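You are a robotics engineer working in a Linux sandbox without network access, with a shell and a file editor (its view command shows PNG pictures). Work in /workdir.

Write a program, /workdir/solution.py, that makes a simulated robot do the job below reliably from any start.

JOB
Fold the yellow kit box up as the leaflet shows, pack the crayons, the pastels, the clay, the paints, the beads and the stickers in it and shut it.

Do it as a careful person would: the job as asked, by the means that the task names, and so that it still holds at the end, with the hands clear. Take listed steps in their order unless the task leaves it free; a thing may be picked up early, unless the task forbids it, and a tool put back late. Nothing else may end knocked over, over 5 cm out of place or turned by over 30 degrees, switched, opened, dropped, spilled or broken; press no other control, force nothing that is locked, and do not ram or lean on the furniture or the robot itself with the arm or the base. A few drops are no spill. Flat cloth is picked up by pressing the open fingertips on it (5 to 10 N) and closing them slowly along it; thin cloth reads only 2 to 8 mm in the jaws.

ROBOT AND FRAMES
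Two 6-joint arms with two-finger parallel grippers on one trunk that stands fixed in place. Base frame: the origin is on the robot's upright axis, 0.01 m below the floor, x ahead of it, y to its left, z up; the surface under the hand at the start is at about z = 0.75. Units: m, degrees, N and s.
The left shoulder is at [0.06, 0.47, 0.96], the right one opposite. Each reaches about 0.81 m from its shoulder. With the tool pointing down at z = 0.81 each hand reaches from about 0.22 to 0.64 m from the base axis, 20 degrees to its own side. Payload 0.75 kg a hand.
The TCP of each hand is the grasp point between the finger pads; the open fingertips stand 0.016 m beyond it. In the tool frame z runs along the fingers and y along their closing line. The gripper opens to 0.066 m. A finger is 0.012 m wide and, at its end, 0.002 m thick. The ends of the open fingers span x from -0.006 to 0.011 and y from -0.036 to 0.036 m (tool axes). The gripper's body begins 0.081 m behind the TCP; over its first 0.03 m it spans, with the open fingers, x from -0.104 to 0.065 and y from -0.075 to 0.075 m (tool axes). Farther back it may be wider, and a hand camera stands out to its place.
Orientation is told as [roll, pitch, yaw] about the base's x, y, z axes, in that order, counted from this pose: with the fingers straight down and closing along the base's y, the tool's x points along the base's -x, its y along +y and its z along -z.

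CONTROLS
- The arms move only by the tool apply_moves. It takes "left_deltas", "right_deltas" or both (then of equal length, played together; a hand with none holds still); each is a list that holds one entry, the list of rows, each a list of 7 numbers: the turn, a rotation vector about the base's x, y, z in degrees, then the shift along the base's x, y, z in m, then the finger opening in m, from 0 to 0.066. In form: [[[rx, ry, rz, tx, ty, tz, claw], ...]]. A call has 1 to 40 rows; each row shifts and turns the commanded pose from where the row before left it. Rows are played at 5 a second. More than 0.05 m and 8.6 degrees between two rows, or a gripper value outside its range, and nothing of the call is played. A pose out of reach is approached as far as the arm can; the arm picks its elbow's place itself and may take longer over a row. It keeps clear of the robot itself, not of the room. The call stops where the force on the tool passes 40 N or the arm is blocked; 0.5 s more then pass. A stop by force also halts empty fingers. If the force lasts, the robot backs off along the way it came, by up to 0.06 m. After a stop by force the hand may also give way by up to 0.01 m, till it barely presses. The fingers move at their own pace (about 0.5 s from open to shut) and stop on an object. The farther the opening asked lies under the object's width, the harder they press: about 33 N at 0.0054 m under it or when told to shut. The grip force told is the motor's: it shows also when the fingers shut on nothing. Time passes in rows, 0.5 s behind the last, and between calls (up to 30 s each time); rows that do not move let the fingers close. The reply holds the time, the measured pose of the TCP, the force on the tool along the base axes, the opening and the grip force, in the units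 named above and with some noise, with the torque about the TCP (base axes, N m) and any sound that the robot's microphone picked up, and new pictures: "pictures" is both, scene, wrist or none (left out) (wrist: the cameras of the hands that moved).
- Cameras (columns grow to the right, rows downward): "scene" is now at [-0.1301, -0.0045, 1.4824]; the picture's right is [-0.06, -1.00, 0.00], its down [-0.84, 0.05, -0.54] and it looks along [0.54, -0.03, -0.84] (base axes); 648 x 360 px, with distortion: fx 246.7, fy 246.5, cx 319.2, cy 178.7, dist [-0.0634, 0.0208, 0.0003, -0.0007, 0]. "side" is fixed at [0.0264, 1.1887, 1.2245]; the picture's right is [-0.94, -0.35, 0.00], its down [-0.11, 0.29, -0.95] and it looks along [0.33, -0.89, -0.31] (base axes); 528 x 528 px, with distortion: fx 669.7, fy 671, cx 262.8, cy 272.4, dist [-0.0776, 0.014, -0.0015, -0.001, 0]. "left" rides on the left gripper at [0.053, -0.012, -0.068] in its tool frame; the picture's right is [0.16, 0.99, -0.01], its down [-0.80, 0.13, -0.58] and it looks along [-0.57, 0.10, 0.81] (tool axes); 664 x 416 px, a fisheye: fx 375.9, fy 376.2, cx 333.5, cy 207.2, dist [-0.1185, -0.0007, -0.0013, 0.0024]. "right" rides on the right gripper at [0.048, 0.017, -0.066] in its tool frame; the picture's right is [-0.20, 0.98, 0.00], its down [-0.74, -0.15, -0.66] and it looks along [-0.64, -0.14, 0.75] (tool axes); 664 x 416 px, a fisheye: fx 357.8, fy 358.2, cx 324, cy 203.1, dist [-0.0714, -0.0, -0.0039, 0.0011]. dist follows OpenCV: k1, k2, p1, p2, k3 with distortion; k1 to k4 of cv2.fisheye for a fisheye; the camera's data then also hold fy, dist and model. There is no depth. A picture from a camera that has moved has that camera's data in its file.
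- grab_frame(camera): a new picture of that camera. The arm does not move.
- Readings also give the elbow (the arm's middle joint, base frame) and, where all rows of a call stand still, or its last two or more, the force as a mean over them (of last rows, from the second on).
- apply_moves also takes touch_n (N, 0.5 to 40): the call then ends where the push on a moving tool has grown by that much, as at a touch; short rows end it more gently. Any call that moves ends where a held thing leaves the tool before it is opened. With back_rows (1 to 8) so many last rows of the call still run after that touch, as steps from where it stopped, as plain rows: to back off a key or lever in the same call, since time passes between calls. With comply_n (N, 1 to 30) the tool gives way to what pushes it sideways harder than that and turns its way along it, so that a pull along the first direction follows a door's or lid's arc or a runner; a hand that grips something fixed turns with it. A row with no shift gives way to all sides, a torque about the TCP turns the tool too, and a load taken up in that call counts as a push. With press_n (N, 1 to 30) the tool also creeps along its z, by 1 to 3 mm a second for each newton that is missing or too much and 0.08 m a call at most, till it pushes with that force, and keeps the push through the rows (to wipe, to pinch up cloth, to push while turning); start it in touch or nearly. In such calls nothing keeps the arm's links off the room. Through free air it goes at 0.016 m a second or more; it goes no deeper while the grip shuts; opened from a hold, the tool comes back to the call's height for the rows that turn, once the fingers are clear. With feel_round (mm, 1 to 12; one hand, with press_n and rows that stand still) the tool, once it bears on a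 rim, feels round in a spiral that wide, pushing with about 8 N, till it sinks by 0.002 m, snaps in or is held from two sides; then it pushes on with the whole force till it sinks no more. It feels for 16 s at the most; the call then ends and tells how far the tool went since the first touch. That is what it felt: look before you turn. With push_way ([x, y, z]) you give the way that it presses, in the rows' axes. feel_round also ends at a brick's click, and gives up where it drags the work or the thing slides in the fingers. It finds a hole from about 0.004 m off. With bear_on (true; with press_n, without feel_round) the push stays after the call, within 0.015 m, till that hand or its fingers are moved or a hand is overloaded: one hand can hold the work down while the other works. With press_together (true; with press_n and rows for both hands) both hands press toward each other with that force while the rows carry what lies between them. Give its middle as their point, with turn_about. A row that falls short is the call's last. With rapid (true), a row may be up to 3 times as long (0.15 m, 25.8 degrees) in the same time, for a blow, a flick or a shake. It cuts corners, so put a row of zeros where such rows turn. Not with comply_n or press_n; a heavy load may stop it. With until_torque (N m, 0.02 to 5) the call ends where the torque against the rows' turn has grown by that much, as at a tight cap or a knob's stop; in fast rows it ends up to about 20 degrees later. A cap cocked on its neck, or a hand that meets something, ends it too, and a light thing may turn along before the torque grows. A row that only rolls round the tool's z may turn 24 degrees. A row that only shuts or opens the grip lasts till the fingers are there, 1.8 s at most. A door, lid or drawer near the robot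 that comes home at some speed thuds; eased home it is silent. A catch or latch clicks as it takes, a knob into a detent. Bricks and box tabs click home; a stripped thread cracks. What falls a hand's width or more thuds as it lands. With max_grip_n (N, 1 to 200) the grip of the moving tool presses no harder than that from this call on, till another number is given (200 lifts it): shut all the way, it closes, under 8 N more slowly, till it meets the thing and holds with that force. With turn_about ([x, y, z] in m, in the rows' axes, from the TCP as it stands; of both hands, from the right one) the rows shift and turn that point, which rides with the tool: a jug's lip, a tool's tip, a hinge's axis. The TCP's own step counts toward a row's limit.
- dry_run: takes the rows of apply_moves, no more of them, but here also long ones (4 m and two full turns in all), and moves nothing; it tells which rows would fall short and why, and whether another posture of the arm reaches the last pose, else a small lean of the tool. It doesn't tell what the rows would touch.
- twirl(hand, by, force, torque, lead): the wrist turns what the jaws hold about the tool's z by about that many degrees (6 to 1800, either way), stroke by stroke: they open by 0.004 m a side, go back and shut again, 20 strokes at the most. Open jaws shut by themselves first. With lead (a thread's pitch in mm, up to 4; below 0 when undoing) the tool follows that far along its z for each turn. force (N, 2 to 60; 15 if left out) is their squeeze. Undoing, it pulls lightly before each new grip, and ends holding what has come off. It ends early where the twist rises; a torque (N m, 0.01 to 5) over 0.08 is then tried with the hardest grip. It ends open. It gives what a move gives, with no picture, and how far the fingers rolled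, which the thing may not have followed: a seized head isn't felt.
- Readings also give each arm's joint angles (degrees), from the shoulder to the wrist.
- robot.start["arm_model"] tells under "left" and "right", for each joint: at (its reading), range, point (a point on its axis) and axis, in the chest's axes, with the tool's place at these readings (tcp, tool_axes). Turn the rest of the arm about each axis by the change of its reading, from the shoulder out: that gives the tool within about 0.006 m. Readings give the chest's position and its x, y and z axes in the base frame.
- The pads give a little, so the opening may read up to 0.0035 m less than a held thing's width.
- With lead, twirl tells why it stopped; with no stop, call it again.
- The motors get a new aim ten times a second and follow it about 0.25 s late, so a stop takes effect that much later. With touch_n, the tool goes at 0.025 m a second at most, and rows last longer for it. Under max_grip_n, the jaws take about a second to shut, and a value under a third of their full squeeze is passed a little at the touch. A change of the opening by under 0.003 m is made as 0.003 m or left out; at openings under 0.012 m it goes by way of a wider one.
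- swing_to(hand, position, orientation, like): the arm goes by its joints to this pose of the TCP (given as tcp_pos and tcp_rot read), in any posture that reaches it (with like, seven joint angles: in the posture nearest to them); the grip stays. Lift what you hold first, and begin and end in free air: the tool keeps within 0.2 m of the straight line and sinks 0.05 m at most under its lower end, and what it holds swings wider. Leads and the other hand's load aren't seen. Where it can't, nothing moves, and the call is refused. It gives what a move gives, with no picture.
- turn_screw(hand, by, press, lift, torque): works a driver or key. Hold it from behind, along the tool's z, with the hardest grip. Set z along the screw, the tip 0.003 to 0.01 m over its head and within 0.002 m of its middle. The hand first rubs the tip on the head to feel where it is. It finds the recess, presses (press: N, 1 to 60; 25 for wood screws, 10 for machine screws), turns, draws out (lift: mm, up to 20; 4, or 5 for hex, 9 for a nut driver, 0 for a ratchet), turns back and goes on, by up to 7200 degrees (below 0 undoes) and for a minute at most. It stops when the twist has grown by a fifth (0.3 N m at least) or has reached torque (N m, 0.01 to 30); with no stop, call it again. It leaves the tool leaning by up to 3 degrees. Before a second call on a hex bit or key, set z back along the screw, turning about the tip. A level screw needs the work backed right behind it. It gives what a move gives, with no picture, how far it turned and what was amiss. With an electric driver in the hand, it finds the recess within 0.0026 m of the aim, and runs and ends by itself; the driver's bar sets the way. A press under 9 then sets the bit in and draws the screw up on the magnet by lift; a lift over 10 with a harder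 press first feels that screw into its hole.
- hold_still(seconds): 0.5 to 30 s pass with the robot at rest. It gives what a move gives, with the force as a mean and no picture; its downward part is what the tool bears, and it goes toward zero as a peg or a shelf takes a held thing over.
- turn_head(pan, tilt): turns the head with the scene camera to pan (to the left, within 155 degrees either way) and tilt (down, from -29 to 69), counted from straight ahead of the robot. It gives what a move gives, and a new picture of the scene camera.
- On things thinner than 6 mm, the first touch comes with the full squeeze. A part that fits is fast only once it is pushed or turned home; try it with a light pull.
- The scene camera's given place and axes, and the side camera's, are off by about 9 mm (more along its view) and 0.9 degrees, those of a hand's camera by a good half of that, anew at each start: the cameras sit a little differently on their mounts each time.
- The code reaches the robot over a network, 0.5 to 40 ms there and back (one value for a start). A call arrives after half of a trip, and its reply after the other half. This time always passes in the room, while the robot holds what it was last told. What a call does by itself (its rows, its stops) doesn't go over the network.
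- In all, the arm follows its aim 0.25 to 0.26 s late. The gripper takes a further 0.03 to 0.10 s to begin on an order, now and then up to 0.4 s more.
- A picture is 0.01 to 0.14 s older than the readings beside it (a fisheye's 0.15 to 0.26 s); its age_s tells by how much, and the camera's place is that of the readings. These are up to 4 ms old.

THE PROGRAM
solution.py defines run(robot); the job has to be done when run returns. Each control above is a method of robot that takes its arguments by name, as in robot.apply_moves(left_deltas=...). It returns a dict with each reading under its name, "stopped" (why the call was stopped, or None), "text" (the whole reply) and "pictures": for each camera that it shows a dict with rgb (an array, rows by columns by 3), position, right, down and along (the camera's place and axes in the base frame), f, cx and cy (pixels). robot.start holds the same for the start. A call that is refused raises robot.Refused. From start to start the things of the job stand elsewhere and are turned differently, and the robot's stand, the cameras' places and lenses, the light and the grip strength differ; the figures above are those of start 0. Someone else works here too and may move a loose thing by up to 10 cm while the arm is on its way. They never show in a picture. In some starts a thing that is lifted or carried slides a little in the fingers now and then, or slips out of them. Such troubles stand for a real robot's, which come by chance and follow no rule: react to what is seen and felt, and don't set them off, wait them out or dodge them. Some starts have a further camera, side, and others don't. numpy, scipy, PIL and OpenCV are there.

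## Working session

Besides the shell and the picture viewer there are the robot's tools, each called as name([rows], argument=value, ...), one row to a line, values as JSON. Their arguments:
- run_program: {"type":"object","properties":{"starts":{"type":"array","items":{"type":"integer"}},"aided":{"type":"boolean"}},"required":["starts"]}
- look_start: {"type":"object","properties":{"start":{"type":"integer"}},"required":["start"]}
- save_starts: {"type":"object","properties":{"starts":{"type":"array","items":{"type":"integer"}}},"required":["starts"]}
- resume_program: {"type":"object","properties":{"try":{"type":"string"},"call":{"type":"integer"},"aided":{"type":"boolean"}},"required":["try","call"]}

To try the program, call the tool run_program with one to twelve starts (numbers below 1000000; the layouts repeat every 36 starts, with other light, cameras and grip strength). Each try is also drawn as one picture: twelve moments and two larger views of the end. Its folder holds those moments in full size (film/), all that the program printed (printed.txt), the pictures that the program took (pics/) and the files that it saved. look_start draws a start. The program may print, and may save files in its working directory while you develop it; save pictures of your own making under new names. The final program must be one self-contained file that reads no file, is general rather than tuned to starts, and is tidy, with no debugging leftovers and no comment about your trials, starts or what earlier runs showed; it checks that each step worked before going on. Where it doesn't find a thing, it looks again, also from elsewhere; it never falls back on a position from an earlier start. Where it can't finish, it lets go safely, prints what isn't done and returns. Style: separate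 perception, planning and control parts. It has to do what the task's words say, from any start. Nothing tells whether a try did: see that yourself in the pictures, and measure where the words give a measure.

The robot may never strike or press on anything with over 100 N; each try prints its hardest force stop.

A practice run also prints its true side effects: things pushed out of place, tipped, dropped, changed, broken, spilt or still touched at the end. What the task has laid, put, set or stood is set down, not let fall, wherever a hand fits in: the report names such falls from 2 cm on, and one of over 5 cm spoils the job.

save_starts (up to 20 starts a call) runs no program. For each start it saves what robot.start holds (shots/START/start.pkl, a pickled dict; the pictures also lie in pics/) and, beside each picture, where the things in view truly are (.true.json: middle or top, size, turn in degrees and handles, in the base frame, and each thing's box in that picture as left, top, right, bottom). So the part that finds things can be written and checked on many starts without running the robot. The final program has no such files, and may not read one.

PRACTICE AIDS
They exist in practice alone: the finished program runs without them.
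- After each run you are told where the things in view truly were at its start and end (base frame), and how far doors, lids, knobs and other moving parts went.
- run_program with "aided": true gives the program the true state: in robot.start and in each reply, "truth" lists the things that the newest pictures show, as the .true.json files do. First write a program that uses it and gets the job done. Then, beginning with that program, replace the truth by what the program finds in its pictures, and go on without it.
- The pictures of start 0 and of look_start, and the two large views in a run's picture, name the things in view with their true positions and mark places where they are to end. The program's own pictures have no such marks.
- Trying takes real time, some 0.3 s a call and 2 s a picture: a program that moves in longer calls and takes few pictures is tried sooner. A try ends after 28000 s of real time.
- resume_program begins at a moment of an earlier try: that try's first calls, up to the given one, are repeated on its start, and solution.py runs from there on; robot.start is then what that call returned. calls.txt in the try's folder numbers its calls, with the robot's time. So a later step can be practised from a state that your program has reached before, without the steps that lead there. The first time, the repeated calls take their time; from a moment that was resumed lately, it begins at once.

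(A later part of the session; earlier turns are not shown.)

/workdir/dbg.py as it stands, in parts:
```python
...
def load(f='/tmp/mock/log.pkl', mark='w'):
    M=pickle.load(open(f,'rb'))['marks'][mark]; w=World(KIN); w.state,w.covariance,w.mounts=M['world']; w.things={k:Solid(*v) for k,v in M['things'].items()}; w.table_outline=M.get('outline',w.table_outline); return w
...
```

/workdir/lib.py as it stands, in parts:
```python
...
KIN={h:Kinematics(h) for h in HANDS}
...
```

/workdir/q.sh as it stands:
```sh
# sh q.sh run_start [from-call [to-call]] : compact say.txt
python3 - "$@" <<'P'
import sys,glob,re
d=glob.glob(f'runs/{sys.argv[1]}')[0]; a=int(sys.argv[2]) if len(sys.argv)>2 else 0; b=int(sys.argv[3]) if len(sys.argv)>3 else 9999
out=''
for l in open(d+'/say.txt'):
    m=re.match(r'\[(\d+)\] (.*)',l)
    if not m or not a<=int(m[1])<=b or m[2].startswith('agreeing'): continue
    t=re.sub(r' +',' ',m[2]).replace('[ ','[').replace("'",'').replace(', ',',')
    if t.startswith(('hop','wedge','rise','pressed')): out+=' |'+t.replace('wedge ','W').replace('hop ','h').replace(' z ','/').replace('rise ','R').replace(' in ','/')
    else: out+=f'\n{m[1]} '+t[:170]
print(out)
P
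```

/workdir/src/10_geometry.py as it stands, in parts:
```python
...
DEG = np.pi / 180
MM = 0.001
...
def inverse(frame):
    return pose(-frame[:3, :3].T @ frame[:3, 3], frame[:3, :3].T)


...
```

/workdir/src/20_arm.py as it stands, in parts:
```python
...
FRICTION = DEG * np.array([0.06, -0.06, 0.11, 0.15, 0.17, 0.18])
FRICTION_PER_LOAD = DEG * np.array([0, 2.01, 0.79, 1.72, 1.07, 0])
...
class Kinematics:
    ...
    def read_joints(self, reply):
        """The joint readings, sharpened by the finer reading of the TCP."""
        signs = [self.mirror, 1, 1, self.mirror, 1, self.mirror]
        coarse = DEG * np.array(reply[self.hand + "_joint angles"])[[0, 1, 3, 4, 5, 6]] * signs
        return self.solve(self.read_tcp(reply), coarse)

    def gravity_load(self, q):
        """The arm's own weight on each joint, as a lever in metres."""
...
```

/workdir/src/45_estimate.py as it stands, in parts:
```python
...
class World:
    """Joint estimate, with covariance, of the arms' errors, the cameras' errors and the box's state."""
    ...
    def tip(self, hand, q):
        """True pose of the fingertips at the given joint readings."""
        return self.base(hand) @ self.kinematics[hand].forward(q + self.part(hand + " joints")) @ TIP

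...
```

```bash
cd /workdir && cat > wz.py <<'E'
# wz.py run first last hand: lower finger per call, joints' lag
from lib import *
np.set_printoptions(precision=2)
L=pickle.load(open(sorted(glob.glob(f'runs/{sys.argv[1]}*/log.pkl'))[0],'rb'))['log']; w=World(KIN); h=sys.argv[4]; q0=None
for e in L:
    if int(sys.argv[2])<=e['n']<=int(sys.argv[3]) and e['call']=='apply_moves':
        w.state=e['state']; B=inverse(w.box); q=KIN[h].read_joints(e); T=B@w.tip(h,q); wd=e[h+'_width']
        if q0 is None: q0=q; print(q/DEG, (FRICTION+FRICTION_PER_LOAD*np.abs(KIN[h].gravity_load(q)))/DEG)
        print(e['n'],len(e['kw'].get(h+'_deltas',[[]])[0]),(T[:3,3]-np.sign(T[2,1])*T[:3,1]*wd/2)/MM,'dq',(q-q0)/DEG,'lean',e['servo'][h]['lean'].round(1))
E
python3 wz.py 067_start56 378 423 right
```

```text
[ 53.02  29.21 113.73   0.17  22.07 130.75] [0.06 0.6  0.27 0.15 0.19 0.18]
378 2 [146.25 255.11   1.31] dq [0. 0. 0. 0. 0. 0.] lean [-1.   1.   1.  -1.  -0.5 -1. ]
379 0 [146.26 255.09   1.3 ] dq [-0.05 -0.01  0.04  0.23 -0.09 -0.25] lean [-1.   1.   1.  -1.  -0.5 -1. ]
380 2 [146.43 255.22   1.41] dq [-0.03  0.   -0.05  0.09  0.2   0.27] lean [-1.  -0.1  1.  -0.8  1.  -1. ]
382 2 [146.46 255.12   1.27] dq [-0.04  0.02 -0.04  0.3   0.02 -0.7 ] lean [-1.   1.   1.  -1.  -0.5 -1. ]
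384 2 [141.82 252.51   2.26] dq [-0.39  0.3  -0.8   1.14  0.05 -1.12] lean [-1.  1. -1.  1.  1. -1.]
386 12 [136.94 252.46   2.16] dq [-0.8   0.62 -1.42  0.97  0.05 -1.14] lean [-1. -1. -1.  1.  1. -1.]
388 2 [136.98 252.49   2.65] dq [-0.82  0.61 -1.59  1.04  0.45 -1.14] lean [-1. -1. -1.  1.  1. -1.]
390 2 [136.37 252.84   3.54] dq [-0.93  0.58 -1.83  1.17  0.94 -1.29] lean [-1. -1. -1.  1.  1. -1.]
392 2 [135.69 253.33   3.87] dq [-0.89  0.5  -1.8   0.46  0.88 -0.92] lean [-1. -1. -1.  1.  1. -1.]
394 5 [140.46 249.68   3.87] dq [-0.03  0.18 -1.01 -0.04 -0.15  0.45] lean [ 1.   1.   0.7 -1.  -1.   1. ]
396 2 [144.37 252.82   1.97] dq [ 0.01  0.29 -0.84  0.13  0.7   0.17] lean [ 1.  1.  1. -1.  1. -1.]
398 2 [144.43 253.11   1.27] dq [-0.02  0.37 -0.78  0.15  0.57  0.13] lean [ 1.   1.   1.  -1.  -0.5 -1. ]
400 2 [144.43 253.11   1.27] dq [-0.02  0.37 -0.78  0.15  0.57  0.13] lean [ 0.9  1.   1.  -1.  -0.5 -1. ]
402 2 [141.64 250.92   2.29] dq [-0.1   0.43 -1.13  0.29  0.29  0.01] lean [-1.  1. -1.  1.  1. -1.]
404 12 [135.06 253.23   1.55] dq [-0.97  0.72 -1.44  0.46 -0.18 -0.44] lean [-1. -1. -1.  1.  1. -1.]
406 6 [104.47 260.58  28.98] dq [-4.34 -2.04 -3.54  0.83  2.2  -2.04] lean [-1. -1. -1.  1.  1. -1.]
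408 10 [144.41 251.84   4.8 ] dq [ 0.14 -0.4  -0.1  -0.23 -0.26  1.05] lean [ 0.6  1.   0.5 -1.  -1.   1. ]
410 2 [147.88 255.41   1.38] dq [ 0.14 -0.   -0.1  -0.19  0.6   0.54] lean [-1.   1.  -0.2  0.9  1.  -1. ]
412 2 [147.81 255.31   1.26] dq [ 0.14  0.01 -0.09 -0.    0.42 -0.41] lean [-1.   1.   0.5  0.2 -0.5 -1. ]
414 2 [142.44 252.56   2.14] dq [-0.17  0.29 -0.82  0.18  0.26  0.21] lean [-1.  1. -1.  1.  1. -1.]
416 2 [142.49 251.82   1.96] dq [-0.22  0.32 -0.76  0.81 -0.02 -0.35] lean [-1.  1. -1.  1.  1. -1.]
418 2 [142.77 252.67   2.15] dq [-0.27  0.31 -0.84  0.86  0.35 -0.59] lean [-1.  1. -1.  1.  1. -1.]
420 12 [133.   255.32   2.08] dq [-1.27  0.66 -1.5   0.03 -0.   -0.28] lean [-1. -1. -1.  1.  1. -1.]
422 6 [105.32 260.58  29.67] dq [-4.27 -2.14 -3.58  0.82  2.56 -1.89] lean [-1. -1. -1.  1.  1. -1.]
```

```bash
cd /workdir && python3 - <<'E'
import pickle
L=pickle.load(open('runs/067_start56/log.pkl','rb'))['log']
for e in L:
    if e['pictures'] and e.get('truth') and e['n']>379:
        t=[x for x in e['truth'] if x['name'].endswith('right lid wing')]; u=[x for x in e['truth'] if x['name'].endswith('box lid')]
        print(e['n'],t and (t[0]['pivot'],t[0]['axis'] if 'axis' in t[0] else '',t[0]['now']),u and u[0]['now'])
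E
for s in 22 56; do sh q.sh 066_start$s | grep -A3 "lid wing" | cut -c1-220 | tail -22; done
```

```text
381 ([0.333, -0.086, 0.739], [-0.16, 0.99, 0.0], 0.2) 0.0
383 ([0.333, -0.086, 0.739], [-0.16, 0.99, 0.0], 0.2) 0.0
385 ([0.333, -0.086, 0.739], [-0.16, 0.99, 0.0], 0.2) 0.0
387 ([0.333, -0.087, 0.739], [-0.17, 0.99, 0.0], 0.9) 0.1
389 ([0.333, -0.087, 0.739], [-0.17, 0.99, 0.0], 1.6) 0.1
391 ([0.334, -0.087, 0.739], [-0.17, 0.99, 0.0], 2.9) 0.0
393 ([0.334, -0.087, 0.739], [-0.17, 0.99, 0.0], 3.4) 0.1
395 ([0.334, -0.087, 0.739], [-0.17, 0.99, 0.0], 1.5) 0.1
397 ([0.334, -0.087, 0.739], [-0.17, 0.99, 0.0], 1.5) 0.1
399 ([0.334, -0.087, 0.739], [-0.17, 0.99, 0.0], 1.5) 0.1
401 ([0.334, -0.087, 0.739], [-0.17, 0.99, 0.0], 1.5) 0.1
403 ([0.334, -0.087, 0.739], [-0.17, 0.99, 0.0], 1.5) 0.1
405 ([0.335, -0.087, 0.739], [-0.18, 0.98, 0.0], 1.6) 0.0
407 ([0.337, -0.089, 0.739], [-0.19, 0.98, 0.0], 0.0) 0.1
409 ([0.336, -0.089, 0.739], [-0.19, 0.98, 0.0], 0.0) 0.1
411 ([0.336, -0.089, 0.739], [-0.19, 0.98, 0.0], 0.0) 0.1
413 ([0.336, -0.089, 0.739], [-0.19, 0.98, 0.0], 0.0) 0.1
415 ([0.336, -0.089, 0.739], [-0.19, 0.98, 0.0], 0.0) 0.1
417 ([0.336, -0.089, 0.739], [-0.19, 0.98, 0.0], 0.0) 0.1
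419 ([0.336, -0.089, 0.739], [-0.19, 0.98, 0.0], 0.0) 0.1
421 ([0.337, -0.089, 0.739], [-0.2, 0.98, 0.0], 0.2) 0.0
423 ([0.337, -0.089, 0.739], [-0.2, 0.98, 0.0], 0.0) 0.0
322 plan flap_fold r 0.63 [left lid wing,0.025,30,1,20] l 0.23 [0.04,0.2,15,25,180] |h0.9/-0.5 |W4.3/1.5 |R3.9/4.5 |h-0.2/-0.0 |W1.8/0.7 |h-2.8/-1.0 |W3.5/2.5
357 seen err 1.2 1.1 0.1 llw=105/nan
357 plan dragging l 0.05 [left side,-0.05,0,1]
368 seen err 1.2 0.2 0.1
368 plan flap_fold r 0.15 [right lid wing,0.025,10,-1,20] l 0.38 [0.0,0.17,28,-25,180] |h-2.6/0.1 |W0.1/0.7 |R2.4/0.3 |h-3.1/-1.1 |h-2.1/-2.0 |W0.1/-0.3 |h-1.5/-0.3 |W5.7/1.5
406 seen err 1.1 -0.2 0.0 lf=45/52 rlw=62/nan
406 plan flap_fold r 0.13 [right lid wing,0.05,0,-1,20] l 0.38 [0.0,0.17,28,-25,180]
424 seen err 1.4 -0.6 0.1 lf=45/52 rlw=62/nan
424 plan flap_fold r 0.13 [right lid wing,0.05,0,-1,20] l 0.38 [0.0,0.17,28,-25,180]
441 seen err 1.1 -0.5 0.2 lf=44/52 rlw=62/nan
441 plan flap_fold r 0.13 [right lid wing,0.05,0,-1,20] l 0.38 [0.0,0.17,28,-25,180]
458 seen err 1.6 -0.6 0.2 lf=43/52 rlw=62/nan
458 Traceback run:2441 experiment:2499 fold_box:2342 work_off:2278 Failure(the right lid wing does not stay folded)
320 plan flap_fold r 0.22 [left lid wing,0,20,1,20] l 0.59 [0.0,0.17,28,-25,180] |h0.1/0.4 |W1.0/1.9 |R4.4/1.5 |h-0.1/0.8 |W0.7/0.7 |h1.2/0.1 |W3.5/2.4
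355 seen err -0.2 1.7 0.2 llw=104/100
355 plan dragging l 0.06 [right side,0.05,0,-1]
367 seen err 0.8 0.7 0.4 lbe=96/88
367 plan flap_fold r 0.16 [right lid wing,0.025,10,-1,20] l 0.40 [0.0,0.17,28,-25,180] |h-1.8/-1.0 |W0.9/0.7 |R3.9/1.1 |h-1.6/-0.6 |W0.2/0.6 |h-3.1/-0.6 |h-2.4/-1.7 |W1.6/0.9
405 seen err 1.5 0.7 0.2 lf=41/48 rlw=-5/nan
405 plan flap_fold r 0.17 [right lid wing,0.025,10,-1,20] l 0.40 [0.0,0.17,28,-25,180] |h-3.0/-0.9 |h-2.2/-1.9 |W1.3/0.6 |R3.2/1.1 |h-3.4/-0.9 |h-3.2/-1.8 |h-3.9/-2.9 |W0.7/0.7 |h-3.7/-0.2 |h-2.9/-1.7 |W3.1/0.9
447 seen err 1.7 0.7 0.4 lf=39/48 rlw=-5/nan
447 plan flap_fold r 0.17 [right lid wing,0.025,10,-1,20] l 0.39 [0.0,0.17,28,-25,180] |h-2.8/-0.7 |W3.8/1.2 |R2.6/4.2 |h-0.4/-1.0 |W0.2/0.4 |h-3.4/-0.0 |h-2.1/-1.0 |W4.9/0.7
484 seen err 1.7 1.9 0.2 lf=39/48 rlw=65/nan
484 plan flap_fold r 0.17 [right lid wing,0.025,10,-1,20] l 0.40 [0.0,0.17,28,-25,180]
503 seen err 1.8 2.0 0.2 lf=40/48 rlw=65/nan
503 Traceback run:2441 experiment:2499 fold_box:2342 work_off:2278 Failure(the right lid wing does not stay folded)
```

```bash
cd /workdir && cat src/50_plan.py
```

```text
# ======================================================================================
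# Planning: reach and clearance
#
# A stroke is a dict of phases, each a list of waypoints. It begins and ends in free air.
# ======================================================================================
FAST, MEDIUM, SLOW = 0.035, 0.012, 0.005  # metres a row
Waypoint = namedtuple("Waypoint", "tip width pace load angles heading", defaults=(MEDIUM, NO_LOAD, None, None))
Plan = namedtuple("Plan", "cost hand stroke spheres make")
PARKED = {"left": DEG * np.array([-15, 5, 80, 0, 85, 0]), "right": DEG * np.array([15, 5, 80, 0, 85, 0])}
PARKING = {hand: (q, OPEN) for hand, q in PARKED.items()}
LEAST_CLEARANCE, GOOD_CLEARANCE = 1 * MM, 18 * MM
UNMOVED = np.eye(4)


def shortfall(value, good, worst):
    """0 where a value is good, rising to 1 where it is at its worst."""
    return np.maximum((good - value) / (good - worst), 0) ** 2


def cheapest(plans):
    return min(plans, key=lambda plan: plan.cost, default=None)


def posture_cost(q):
    margins = np.minimum(q - JOINT_RANGE[0], JOINT_RANGE[1] - q) / DEG
    elbow, wrist = q[..., 2] / DEG, q[..., 4] / DEG
    cost = shortfall(margins, 25, 4).sum(-1) + 2 * shortfall(elbow, 60, 24) + shortfall(elbow, 112, 140) + shortfall(wrist, 25, 5)
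    return np.where((margins.min(-1) < 4) | (elbow < 24) | (wrist < 5), np.inf, cost)


def sphere_gap(first, second):
    return np.min(cdist(first[:, :3], second[:, :3]) - first[:, 3:] - second[:, 3])


def solid_gaps(spheres, frames, halves):
    """Gaps [moment, solid, sphere]; the solids are given by their inverse poses and half sizes."""
    local = spheres[:, None, :, :3] @ frames[..., :3, :3].swapaxes(-1, -2) + frames[..., None, :3, 3]
    return np.linalg.norm(np.maximum(np.abs(local) - halves[:, None], 0), axis=-1) - spheres[:, None, :, 3]


class Room:
    """Tells how far the arms are from everything else."""

    def __init__(self, world):
        self.world, self.known_frames = world, {}
        solids = world.solids({})
        self.names, self.halves = list(solids), np.array([solid.size / 2 for solid in solids.values()])

    def frames(self, angles):
        key = tuple((name, round(angle, 2)) for name, angle in angles.items())
        if key not in self.known_frames:
            self.known_frames[key] = np.linalg.inv([solid.pose for solid in self.world.solids(angles).values()])
        return self.known_frames[key]

    def spheres(self, hand, tips, joints, widths):
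        """For each moment, spheres around the fingers, the hand and the forearm: x, y, z, radius."""
        tcps, spheres = tips @ inverse(TIP), hand_spheres(widths, self.world.mounts[hand])
        spheres[..., :3] = spheres[..., :3] @ tcps[:, :3, :3].swapaxes(1, 2) + tcps[:, None, :3, 3]
        forearm = np.full((len(tips), 6, 4), 0.038)
        forearm[..., :3] = np.linspace(tcps[:, :3, 3] - WRIST_TO_TCP * tcps[:, :3, 2],
                                       self.world.kinematics[hand].elbows(joints), 7, axis=1)[:, 1:]
        return np.concatenate([spheres, forearm], 1)

    def clearances(self, spheres, touched=(), angles=({},), motion=UNMOVED):
        """For each moment, the least distance to the table and the things on it; the fingers may touch those named."""
        frames = np.array([self.frames(each or {}) for each in angles])
        frames[:, :len(PANELS)] = frames[:, :len(PANELS)] @ inverse(motion)
        gaps = solid_gaps(spheres, frames, self.halves)
        gaps[:, [name in touched for name in self.names], :FINGER_SPHERES] = np.inf
        heights = spheres[..., 2] - spheres[..., 3] - self.world.table
        return np.minimum(gaps.min((1, 2)), heights[:, FINGER_SPHERES if touched else 0:].min(1))

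    def lifted(self, hand, q, height, slant=0.3):
        """Joints at which the hand has risen and drawn back a little toward its shoulder."""
        tip = self.world.tip(hand, q)
        back = unit((self.world.kinematics[hand].shoulder - tip[:3, 3]) * [1, 1, 0])
        higher = self.world.joints_for(hand, pose(height * (Z + slant * back)) @ tip, q)
        return q if posture_cost(higher) == np.inf else higher

    def route(self, starts, goals):
        """Stations (joints and opening for both hands) of a clear way through free air."""
        ways = {}
        for hand in HANDS:
            (first, opening), (last, width) = starts[hand], goals.get(hand, starts[hand])
            ways[hand] = [[first, first, last, last], [first, last, last, last], [first, first, first, last]]
            for height in (0.04, 0.1):
                up, over = self.lifted(hand, first, height), self.lifted(hand, last, height)
                ways[hand] += [[first, up, over, last]]
            ways[hand] += [[first, up, PARKED[hand], last], [first, PARKED[hand], over, last]]
            ways[hand] = [self.trace(hand, list(zip(way, (opening, opening, width, width))))
                          for way in ways[hand][:None if hand in goals else 1]]
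        options = []
        for left, right in itertools.product(*ways.values()):
            gaps = np.array([sphere_gap(a, b) for a, b in zip(left.spheres, right.spheres)])
            options.append((left.cost + right.cost + 30 * max(min(gaps[0], gaps[-1], 0.03) - gaps.min(), 0), left, right))
        _, left, right = min(options, key=lambda option: option[0])
        return [dict(zip(HANDS, stations)) for stations in zip(left.stroke[1:], right.stroke[1:])]

    def trace(self, hand, stations):
        states = np.array([np.r_[q, width] for q, width in stations])
        length = np.abs(np.diff(states, axis=0)).max(1).sum()
        states = np.concatenate(np.linspace(states[:-1], states[1:], 12, axis=1))
        spheres = self.spheres(hand, np.array([self.world.tip(hand, q) for q in states[:, :6]]), states[:, :6], states[:, 6])
        gaps = self.clearances(spheres)
        return Plan(0.05 * length + 50 * max(min(gaps[0], gaps[-1], 0.025) - gaps.min(), 0), hand, stations, spheres, None)


def key_waypoints(stroke):
    """The waypoints of a stroke without those that hardly differ from the one before."""
    kept = []
    for phase in stroke.values():
        for point in phase:
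            least = 0.004 if point is phase[-1] else 0.02
            if not kept or np.linalg.norm((point.tip - kept[-1].tip) * [0.06, 0.06, 0.06, 1]) > least:
                kept.append(point)
    return kept


class Options:
    """The ways in which one hand might do a stroke: one for each combination of the choices."""

    def __init__(self, world, hand, make, choices, touched=(), margin=0.0):
        self.world, self.hand, self.touched, self.margin, self.room = world, hand, touched, margin, Room(world)
        makers = [partial(make, world, hand, **dict(zip(choices, values))) for values in itertools.product(*choices.values())]
        drafts = [Plan((maker.keywords.get("lean", 0) / 55) ** 2, hand, maker(), None, maker) for maker in makers]
        self.drafts = [draft for draft in drafts if draft.stroke]
        self.waypoints = [key_waypoints(draft.stroke) for draft in self.drafts]
        self.tips = np.array([point.tip for points in self.waypoints for point in points]).reshape(-1, 4, 4)
        self.firsts = np.cumsum([0] + [len(points) for points in self.waypoints])[:-1]

    def reach(self, motion):
        """The joints at all waypoints and the cost of each way's postures, were the box moved by `motion`."""
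        joints = self.world.joints_for(self.hand, motion @ self.tips)
        jumps = np.abs(joints - np.roll(joints, 1, 0)).max(1) > 100 * DEG
        jumps[self.firsts] = False
        costs = np.maximum.reduceat(np.where(jumps, np.inf, posture_cost(joints)), self.firsts)
        return joints, costs + [draft.cost for draft in self.drafts]

    def plans(self, motion=UNMOVED):
        """The ways that are within reach and clear of everything else, the best first."""
        joints, costs = self.reach(motion)
        found = []
        for draft, points, first, cost in zip(self.drafts, self.waypoints, self.firsts, costs):
            if cost == np.inf or not all(within(self.world.table_outline, (motion @ point.tip)[:3, 3], 0.045)
                                         for point in draft.stroke.get("land", ())):
                continue
            part = slice(first, first + len(points))
            spheres = self.room.spheres(self.hand, motion @ self.tips[part], joints[part], [point.width for point in points])
            clearance = self.room.clearances(spheres, self.touched, [point.angles for point in points], motion).min() - self.margin
            if clearance > LEAST_CLEARANCE:
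                cost += 3 * shortfall(clearance, GOOD_CLEARANCE, 0) + 0.02 * np.abs(joints[first] - PARKED[self.hand]).sum()
                found.append(draft._replace(cost=cost, spheres=spheres.reshape(-1, 4)))
        return sorted(found, key=lambda plan: plan.cost)


def strain(world, worker, holder):
    """How nearly the working hand turns or tips the box under the holding one."""
    hold = holder.stroke.get("hold", holder.stroke["approach"])[0]
    if not hold.load[2] < -1:
        return 0
    levers, forces = np.array([(point.tip[:3, 3] - hold.tip[:3, 3], point.load[:3]) for phase in worker.stroke.values()
                               for point in phase]).transpose(1, 0, 2)
    forces[:, 2] = np.maximum(forces[:, 2], 0)
    torques = cross(levers, forces)
    bearing = transform(inverse(world.box), hold.tip[:3, 3] + cross(Z, torques) / (forces[:, 2:] + hold.load[2]))
    return (np.abs(torques[:, 2]).max() / 0.8) ** 2 + shortfall(np.abs(bearing[:, 0]).max(), 0.05, 0.11)


Team = namedtuple("Team", "cost step worker holder")
NO_TEAM = Team(np.inf, None, None, None)


def best_team(world, pairings, motion=UNMOVED):
    """The best plans for a working and a holding hand that keep clear of each other.

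    Each pairing is a step with the Options of both hands.
    """
    best = NO_TEAM
    for step, working, holding in pairings:
        workers = working.plans(motion)
        holders = holding.plans(motion) if workers else []
        for worker in workers:
            for holder in holders:
                if worker.cost + holder.cost >= best.cost - 0.3:
                    break
                if sphere_gap(worker.spheres[::7], holder.spheres) > 8 * MM:
                    gap = sphere_gap(worker.spheres, holder.spheres)
                    cost = worker.cost + holder.cost + 3 * shortfall(gap, 35 * MM, 8 * MM)
                    if gap > 8 * MM and cost < best.cost:
                        best = cheapest([best, Team(cost + strain(world, worker, holder), step, worker, holder)])
    return best
```

```bash
cd /workdir && cat src/46_locate.py src/47_things.py; cat sv.py t5.py
```

```text
# ======================================================================================
# Perception: the box while it is being folded
# ======================================================================================
SHRINK = 2


def box_mask(view, eye, points, shrink=1):
    """What the panels, given by their edge points, cover in a picture."""
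    return view.cover(eye, np.split(points, np.flatnonzero(np.diff(EDGE_OWNERS)) + 1), shrink)


def open_table(view, eye, world, shrink, height=0):
    """Mask of the table, taken higher by `height`, without what the fingers hide from their own camera."""
    rim = np.concatenate(np.linspace(world.table_outline, np.roll(world.table_outline, -1, 0), 20, axis=1))
    hidden = view.hidden(world.mounts[view.camera])[::shrink, ::shrink] if view.camera in HANDS else False
    return view.cover(eye, [rim, rim + height * Z], shrink) > hidden


def rival_states(world, changes):
    """The box's edge points as they are expected and in states that might be mistaken for that."""
    expected, hinges, rivals = world.state, world.slots["hinges"], []
    units, change = np.eye(len(expected)), np.array([changes.get(name, 0) for name in HINGES])
    for step in (0, *units[world.slots["box"][2:5]] * [[2 * DEG], [5 * MM], [5 * MM]], -change @ units[hinges],
                 *8 * DEG * units[hinges[np.abs(change) > 12 * DEG]].repeat(2, 0)):
        world.state = expected + step
        rivals.append(world.edge_points())
    world.state = expected
    return rivals


def telling_pixels(view, eye, world, rivals):
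    """For each rival state, in how many pixels it would differ from the first in a picture from `eye`."""
    masks = np.array([box_mask(view, eye, points, 4) for points in rivals])
    return np.sum((masks[1:] != masks[0]) & open_table(view, eye, world, 4), (1, 2))


def match_silhouette(view, eye, poses, reach):
    """Finds the edges and creases at which the folded box shows against the table."""
    frames = poses[EDGE_OWNERS]
    points = np.einsum("nij,nj->ni", frames[:, :3, :3], EDGE_POINTS) + frames[:, :3, 3]
    outwards, faces = np.einsum("nij,nj->ni", frames[:, :3, :3], EDGE_OUTWARDS), frames[:, :3, 2]
    covered = box_mask(view, eye, points)
    pixels, normals = view.edge_pixels(eye, points, cross(faces, outwards), outwards)
    facing = np.sign(np.sum((view.project(eye, points + MM * faces) - pixels) * normals, 1))
    points = points + CARD / 2 * facing[:, None] * faces
    pixels = view.project(eye, points)
    profiles = Profiles(pixels, normals, reach)
    card, table = profiles.flanks(view.backdrop)
    found, offsets = profiles.peak(profiles.slope(view.rgb[..., 2]), (card > 0.5) & (table < -0.5))
    found &= sample(covered, pixels[:, None] + normals[:, None] * [[2], [4], [reach + 3]]).max(1) == 0
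    return points[found], EDGE_OWNERS[found], (pixels + normals * offsets[:, None])[found], normals[found]


def locate_box(world, views, changes, far=False):
    """Updates the box's place and its creases. They may have gone any part of the way that `changes` tells."""
    eyes = [world.eye(view) for view in views]
    backdrops = [view.backdrop[::SHRINK, ::SHRINK] * open_table(view, eye, world, SHRINK) for view, eye in zip(views, eyes)]
    expected, change = world.state, np.zeros(len(world.state))
    change[world.slots["hinges"]] = [changes.get(name, 0) for name in HINGES]

    def overlap(state):
        world.state = state
        points, surprise = world.edge_points(), np.abs(state - expected)[world.slots["hinges"]].max() / DEG
        return sum(np.vdot(backdrop, box_mask(view, eye, points, SHRINK))
                   for view, eye, backdrop in zip(views, eyes, backdrops)) - 2 * surprise

    def climb(state, sizes):
        for size in MM * np.array(sizes):
            for _ in range(12):
                start, state = state, max([state, *(state + size * strides), *(state - size * strides)], key=overlap)
                if state is start:
                    break
        return state

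    place, units = world.slots["box"][2:5], np.eye(len(expected))
    strides = np.r_[units[place] * [[5], [1], [1]], [8 * change]]
    best = max(expected + np.outer(np.arange(-1, 0.25, 0.1), change), key=overlap)
    if far:
        best = max((climb(guess, (32, 16, 8)) for guess in np.unique([best, expected, expected - change], axis=0)), key=overlap)
    for slot in np.flatnonzero(np.abs(change) > 20 * DEG):
        best = max(best + np.outer(np.arange(-0.3, 0.25, 0.1), change * units[slot]), key=overlap)
    best = climb(best, (4, 2))
    world.state = best
    spreads = np.full(len(best), 1e-6)
    spreads[place] = 3 * DEG, 10 * MM, 10 * MM
    spreads[world.slots["hinges"]] += [2 * DEG * (abs(angle) > 3 * DEG and name not in world.locked) for name, angle in world.angles.items()]
    world.covariance = np.diag((spreads + 0.1 * np.abs(change)) ** 2)
    return world.refine(views, match_silhouette, (8, 6, 4, 3, 3))


# ======================================================================================
# Perception: the packs and the leaflet
# ======================================================================================
LOOKALIKES = {"paints": ["card"], "crayons": ["paints"], "beads": ["crayons"]}
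ABOVE_PACKS = 0.025
LEAFLET_SIZE, LEAFLET_LEAN = np.array([0.004, 0.42, 0.3]), 30 * DEG


def rectangle(length, width, yaw):
    """A turned rectangle as a mask of plan cells."""
    x, y, _ = np.moveaxis(CELL * np.mgrid[-20:21, -20:21, :1].transpose(1, 2, 3, 0)[:, :, 0] @ rotation(Z * yaw), -1, 0)
    return ((np.abs(x) < length / 2) & (np.abs(y) < width / 2)).astype(np.float32)


def average(plan, mask):
    return cv2.filter2D(plan, -1, mask / mask.sum(), borderType=cv2.BORDER_CONSTANT)


def find_pack(view, eye, name, ground, allowed, on_card=False):
    """A pack that lies at the height `ground` within the allowed pixels, as a solid, or None."""
    size = PACKS[name].size
    pixels = plan_pixels(view, eye, ground + size[2] / 2)
    lookalikes = [colour for colour in LOOKALIKES.get(name, ()) if colour != "card" or not on_card]
    own = sample((view.mask(name) + 0.7 * view.mask(*lookalikes)) * allowed, pixels)
    bare = sample(view.mask("table"), pixels) + on_card
    best = (-np.inf,)
    for yaw in np.arange(0, 180, 15) * DEG:
        ring = rectangle(*size[:2] + 0.04, yaw) - rectangle(*size[:2] + 0.016, yaw)
        scores = (average(own, rectangle(*size[:2], yaw)) - average(own, ring)) * np.minimum(average(bare, ring) / 0.55, 1)
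        best = max(best, (scores.max(), *PLAN[np.unravel_index(np.argmax(scores), scores.shape)], yaw))
    if best[0] < 0.4:
        return None
    return fit_pack(view, eye, name, ground, allowed, *best[1:])


def fit_pack(view, eye, name, ground, allowed, x, y, yaw):
    """Fits a pack's place and size to how far its patch of colour reaches in each direction."""
    def solid(values):
        size = PACKS[name].size * values[3]
        return Solid(level_pose(*values[:2], ground + size[2] / 2, values[2]), size)

    start = np.array([x, y, yaw, 1])
    core = view.silhouette(eye, corners(solid([x, y, yaw, 0.8])))
    colour = view.chroma[core]
    rivals = np.min([np.abs(view.chroma - view.tints[other]) for other in ("table", "card", "grey")], 0)
    patch = np.abs(view.chroma - np.median(colour.real) - 1j * np.median(colour.imag)) < np.minimum(rivals, 0.35)
    patch &= allowed & view.silhouette(eye, corners(solid(start)._replace(size=PACKS[name].size + (0.03, 0.03, 0))))
    patch &= view.brightness > 0.2 * np.median(view.brightness[core])
    _, parts = cv2.connectedComponents(cv2.morphologyEx(patch.astype(np.uint8), cv2.MORPH_OPEN, np.ones((3, 3))))
    patch = np.isin(parts, parts[core & (parts > 0)])
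    if not patch.any():
        return None
    directions = polar(np.arange(0, 360, 5) * DEG)
    reach = (np.argwhere(patch)[:, ::-1] @ directions).max(0) + 0.5

    def misfit(values):
        return np.r_[(view.project(eye, corners(solid(values))) @ directions).max(0) - reach, 45 * (values[3] - 1)]

    fits = [least_squares(misfit, start + (0, 0, turn, 0), loss="soft_l1", x_scale=(MM, MM, DEG, 0.02))
            for turn in (0, np.pi / 2)]
    best = min(fits, key=lambda fit: fit.cost).x
    return solid(best) if 0.75 < best[3] < 1.18 else None


def box_silhouette(view, world):
    return box_mask(view, world.eye(view), world.edge_points()) > 0


def find_packs(view, world, names):
    """Those of the named packs that the picture shows on the table."""
    eye, found = world.eye(view), {}
    allowed = open_table(view, eye, world, 1, ABOVE_PACKS) & ~box_silhouette(view, world)
    for name in names:
        pack = find_pack(view, eye, name, world.table, allowed)
        if pack:
            found[name] = pack
            allowed &= ~view.silhouette(eye, corners(pack))
    return found


def find_pack_near(view, world, name, near=None):
    """A pack in a close picture, on the box or on the table, and if given not far from where it was."""
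    eye, box, value = world.eye(view), box_silhouette(view, world), view.rgb.max(2)
    allowed = open_table(view, eye, world, 1, ABOVE_PACKS) | box
    if near:
        allowed &= view.silhouette(eye, corners(near._replace(size=near.size + (0.24, 0.24, 0))))
    shaded_card = box.any() and (view.mask("paints") > 0) & (value < 0.7 * np.median(value[box]))
    return (find_pack(view, eye, name, world.table, allowed & ~box)
            or find_pack(view, eye, name, world.table + CARD, allowed & box & ~shaded_card, on_card=True))


def plainness(view, world, name, pack):
    """The share of a pack that shows in its colour; glare or a poor fit lessens it."""
    return view.mask(name)[view.silhouette(world.eye(view), corners(pack))].mean() if pack else 0


def find_table(view, eye, table):
    """The outline of as much of the table's top as the picture shows."""
    plan = sample(view.mask("table"), plan_pixels(view, eye, table)) > 0.5
    _, parts, stats, _ = cv2.connectedComponentsWithStats(cv2.morphologyEx(plan.astype(np.uint8), cv2.MORPH_OPEN, np.ones((7, 7))))
    large = (parts > 0) & (stats[parts, cv2.CC_STAT_AREA] > 0.25 * stats[1:, cv2.CC_STAT_AREA].max())
    hull = cv2.convexHull(PLAN[large].astype(np.float32))[:, 0]
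    return np.c_[hull, np.full(len(hull), table)]


def find_leaflet(view, eye, table):
    """The leaflet as a leaning slab, from where its white lower edge stands on the table, or None."""
    pixels = plan_pixels(view, eye, table)
    lit = np.median(view.brightness[view.mask("table") > 0])
    plan = sample(view.mask("grey") * (view.brightness > 0.8 * lit) - view.mask("table"), pixels)
    half = LEAFLET_SIZE[1] / 2
    along = np.linspace(0.01 - half, half - 0.01, 40)
    white = [(x, y, 0) for x in (0.005, 0.012) for y in along]
    bare = [(-x, y, 0) for x, y, _ in white] + [(x, side * (half + y), 0) for x in (0.005, 0.012)
                                                 for side in (1, -1) for y in np.arange(0.01, 0.07, 0.01)]
    score, x, y, yaw = search_plan(plan, np.array(white + bare), np.repeat([1, -1], [len(white), len(bare)]), range(-60, 61))
    if score < 0.5:
        return None
    return Solid(level_pose(x, y, table, yaw) @ pose(axes=rotation(Y * LEAFLET_LEAN)) @ pose(LEAFLET_SIZE * Z / 2), LEAFLET_SIZE)


# survey cases from logs
from lib import *
def cases(pat):
    for d in sorted(glob.glob(f'/workdir/runs/{pat}')):
        P=pickle.load(open(d+'/log.pkl','rb')); L=P['log']
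        files=[f for f in sorted(glob.glob(d+'/pics/*.png'),key=lambda f:int(os.path.basename(f).split('_')[0])) if '/000_' not in f and 'side' not in f]
        E=[e for e in L[1:] if e['pictures']]; files=files[-len(E):]
        M=next(iter(P['marks'].values()),None)
        for k,e in enumerate(E):
            if 'survey' in e and 'true' in e and M:
                j=k
                while 'scene' not in E[j]['pictures']: j-=1
                yield dict(run=os.path.basename(d),n=e['n'],E=E[j:k+1],files=files[j:k+1],outline=M['outline'],survey=e['survey'],true=e['true'],mounts=e['mounts'])
def view_of(e,f):
    c=[c for c in e['pictures'] if c!='side'][0]; assert c in f
    return View(c,dict(e['pictures'][c],rgb=cv2.imread(f)[...,::-1]),{h:e['servo'][h]['q'] for h in HANDS},{h:e['servo'][h]['w'] for h in HANDS},casts_of(f).get(c,1))
def setup(c):
    w=World(KIN); s0,expected,before,busy,locked=c['survey']; w.state=s0.copy(); w.mounts=c['mounts']; w.table_outline=c['outline']; w.locked=locked
    return w,[view_of(e,f) for e,f in zip(c['E'],c['files'])]
def solve(c,w,V):
    _,expected,before,busy,_=c['survey']
    expected={n:a*DEG for n,a in (expected or {}).items()}; changes={n:a-before[n] for n,a in expected.items()}
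    w.expect(expected); angles=w.angles; locate_box(w,V[:1],changes,far=True); w.expect(angles); return locate_box(w,V[1:] or V,changes)
def overlay(w,v,points=True):
    im=np.ascontiguousarray(v.lens['rgb'][...,::-1])
    if points:
        for p in v.project(w.eye(v),w.edge_points()): cv2.circle(im,tuple(np.round(p).astype(int)),1,(0,0,255),-1)
    return cv2.copyMakeBorder(im,0,416-im.shape[0],0,664-im.shape[1],0)
def short(n): return ''.join(x[0] for x in n.split())
if __name__=='__main__':
    rows=[]
    for a in sys.argv[1:]:
        run,n=a.split(':'); c=[c for c in cases(run) if c['n']==int(n)][0]; w,V=setup(c); solve(c,w,V)
        print(a,{short(k):(round(w.angles[k]/DEG),round(c['true'][1].get(k,np.nan)/DEG,0)) for k in c['survey'][1] or ()})
        rows.append(np.hstack([overlay(w,v) for v in (V+V)[:3]]))
    im=np.vstack(rows); cv2.imwrite('v/m.png',cv2.resize(im,None,fx=.8,fy=.8,interpolation=cv2.INTER_AREA))
from sv import *
E=[];t=time.time()
for c in cases(sys.argv[1]):
    w,V=setup(c); ag=solve(c,w,V); B,A,ex=c['true']; D=inverse(B)@w.box; e=np.array([D[0,3]/MM,D[1,3]/MM,D[1,0]/DEG]); E.append(e)
    bad={short(k):(round(w.angles[k]/DEG),round(A[k]/DEG)) for k in ex or () if k in A and abs(A[k]-w.angles[k])>8*DEG}
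    if bad or np.abs(e).max()>3: print(c['run'],c['n'],e.round(1),bad,ag)
E=np.array(E); print(len(E),np.median(np.abs(E),0),(time.time()-t)/len(E))
```

```bash
cd /workdir && python3 sv.py 066_start22:406 066_start56:484
```

```text
066_start22:406 {'rlw': (62, nan)}
066_start56:484 {'rlw': (65, nan)}
```

View /workdir/v/m.png

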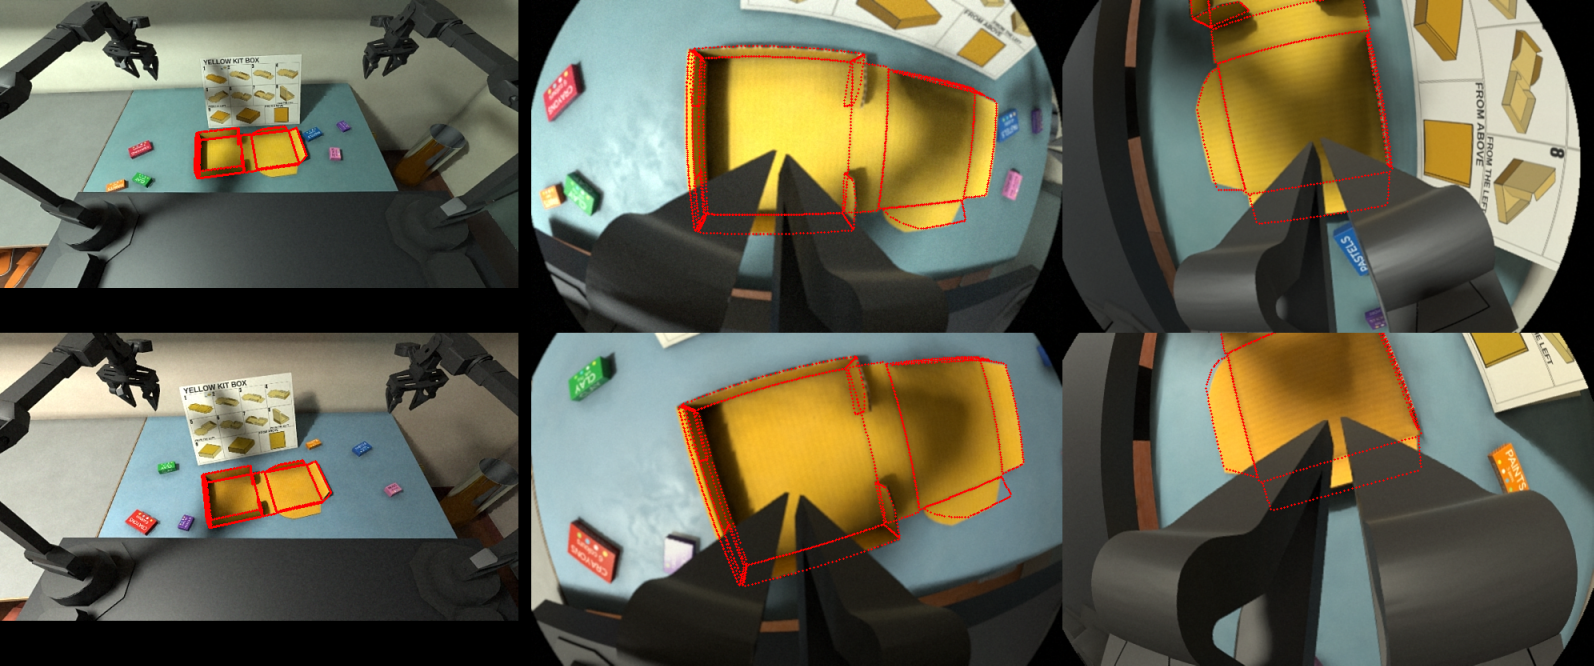

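```bash
cd /workdir && cat ed.py && (time python3 t5.py '066_*') 2>&1 | tail -30; grep -n "class World" -A32 src/45_estimate.py
```

```text
import glob
def sub(f,a,b):
    f=glob.glob(f'/workdir/src/{f}*')[0]; s=open(f).read(); assert s.count(a)>=1,(f,a); open(f,'w').write(s.replace(a,b,1))
def between(f,a,b,new):
    f=glob.glob(f'/workdir/src/{f}*')[0]; s=open(f).read(); i=s.index(a); j=s.index(b,i+1) if b else len(s); open(f,'w').write(s[:i]+new+s[j:])
066_start2 209 [ 1.  -0.9  0.2] {'wt': (73, 81)} [223, 264]
066_start22 115 [ 1.6 -0.7 -0.3] {'rbe': (-12, -30)} [143, 201]
066_start22 206 [ 1.8  0.1 -0.2] {'wt': (71, 82)} [266, 176]
066_start32 204 [ 1.6  4.1 -0.1] {} [210, 232]
066_start32 222 [ 1.1  4.7 -0.1] {} [215, 223]
066_start32 239 [ 1.2  5.5 -0.1] {} [242, 231]
066_start32 256 [ 1.   5.2 -0.1] {} [234, 232]
066_start41 123 [0.2 3.  0.3] {} [177, 70]
066_start41 647 [ 0.9 -6.   0.5] {'bw': (82, 90), 'l': (76, 67)} [105]
066_start48 198 [ 1.7  1.2 -0.2] {'wt': (45, 54), 'iw': (52, 30)} [257, 160]
066_start48 221 [ 2.3  1.9 -0.2] {'wt': (56, 82), 'iw': (114, 97)} [218, 274]
066_start66 149 [0.3 0.5 0.4] {'rfe': (87, 78)} [221, 148]
145 [1.0221 0.6723 0.1993] 0.4160399963115824

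real	1m0.868s
user	0m58.619s
sys	0m1.657s
9:class World:
10-    """Joint estimate, with covariance, of the arms' errors, the cameras' errors and the box's state."""
11-
12-    SPREADS = {
13-        **{f"{hand} joints": DEG * np.array([1, 1, 1, 2.5, 2.5, 2.5]) for hand in HANDS},
14-        **{f"{hand} base": np.repeat([0.4 * DEG, 3 * MM], 3) for hand in HANDS},
15-        **{f"{hand} camera": np.repeat([0.2 * DEG, 0.2 * MM], 3) for hand in HANDS},
16-        "scene camera": np.array([0.7 * DEG] * 3 + [6 * MM, 6 * MM, 14 * MM]),
17-        "box": np.array([0.02 * DEG, 0.02 * DEG, 3 * DEG, 20 * MM, 20 * MM, 12 * MM]),
18-        "hinges": np.full(len(HINGES), 0.01 * DEG),
19-    }
20-    VIEW_SPREAD = np.repeat([0.12 * DEG, 0.5 * MM], 3)
21-
22-    def __init__(self, kinematics):
23-        self.kinematics, self.mounts, self.things, self.slots = kinematics, {}, {}, {}
24-        self.casts = {}
25-        self.locked = []  # creases that cannot move any more
26-        self.table_outline = np.array([[0, -1, 0], [1, -1, 0], [1, 1, 0], [0, 1, 0]])
27-        size = 0
28-        for name, spread in self.SPREADS.items():
29-            self.slots[name] = np.arange(size, size + len(spread))
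30-            size += len(spread)
31-        self.state = np.zeros(size)
32-        self.covariance = np.diag(np.concatenate(list(self.SPREADS.values())) ** 2)
33-
34-    def part(self, name):
35-        return self.state[self.slots[name]]
36-
37-    @property
38-    def box(self):
39-        roll, pitch, yaw, *position = self.part("box")
40-        return pose(position, rotation(Z * yaw) @ rotation([roll, pitch, 0]))
41-
```

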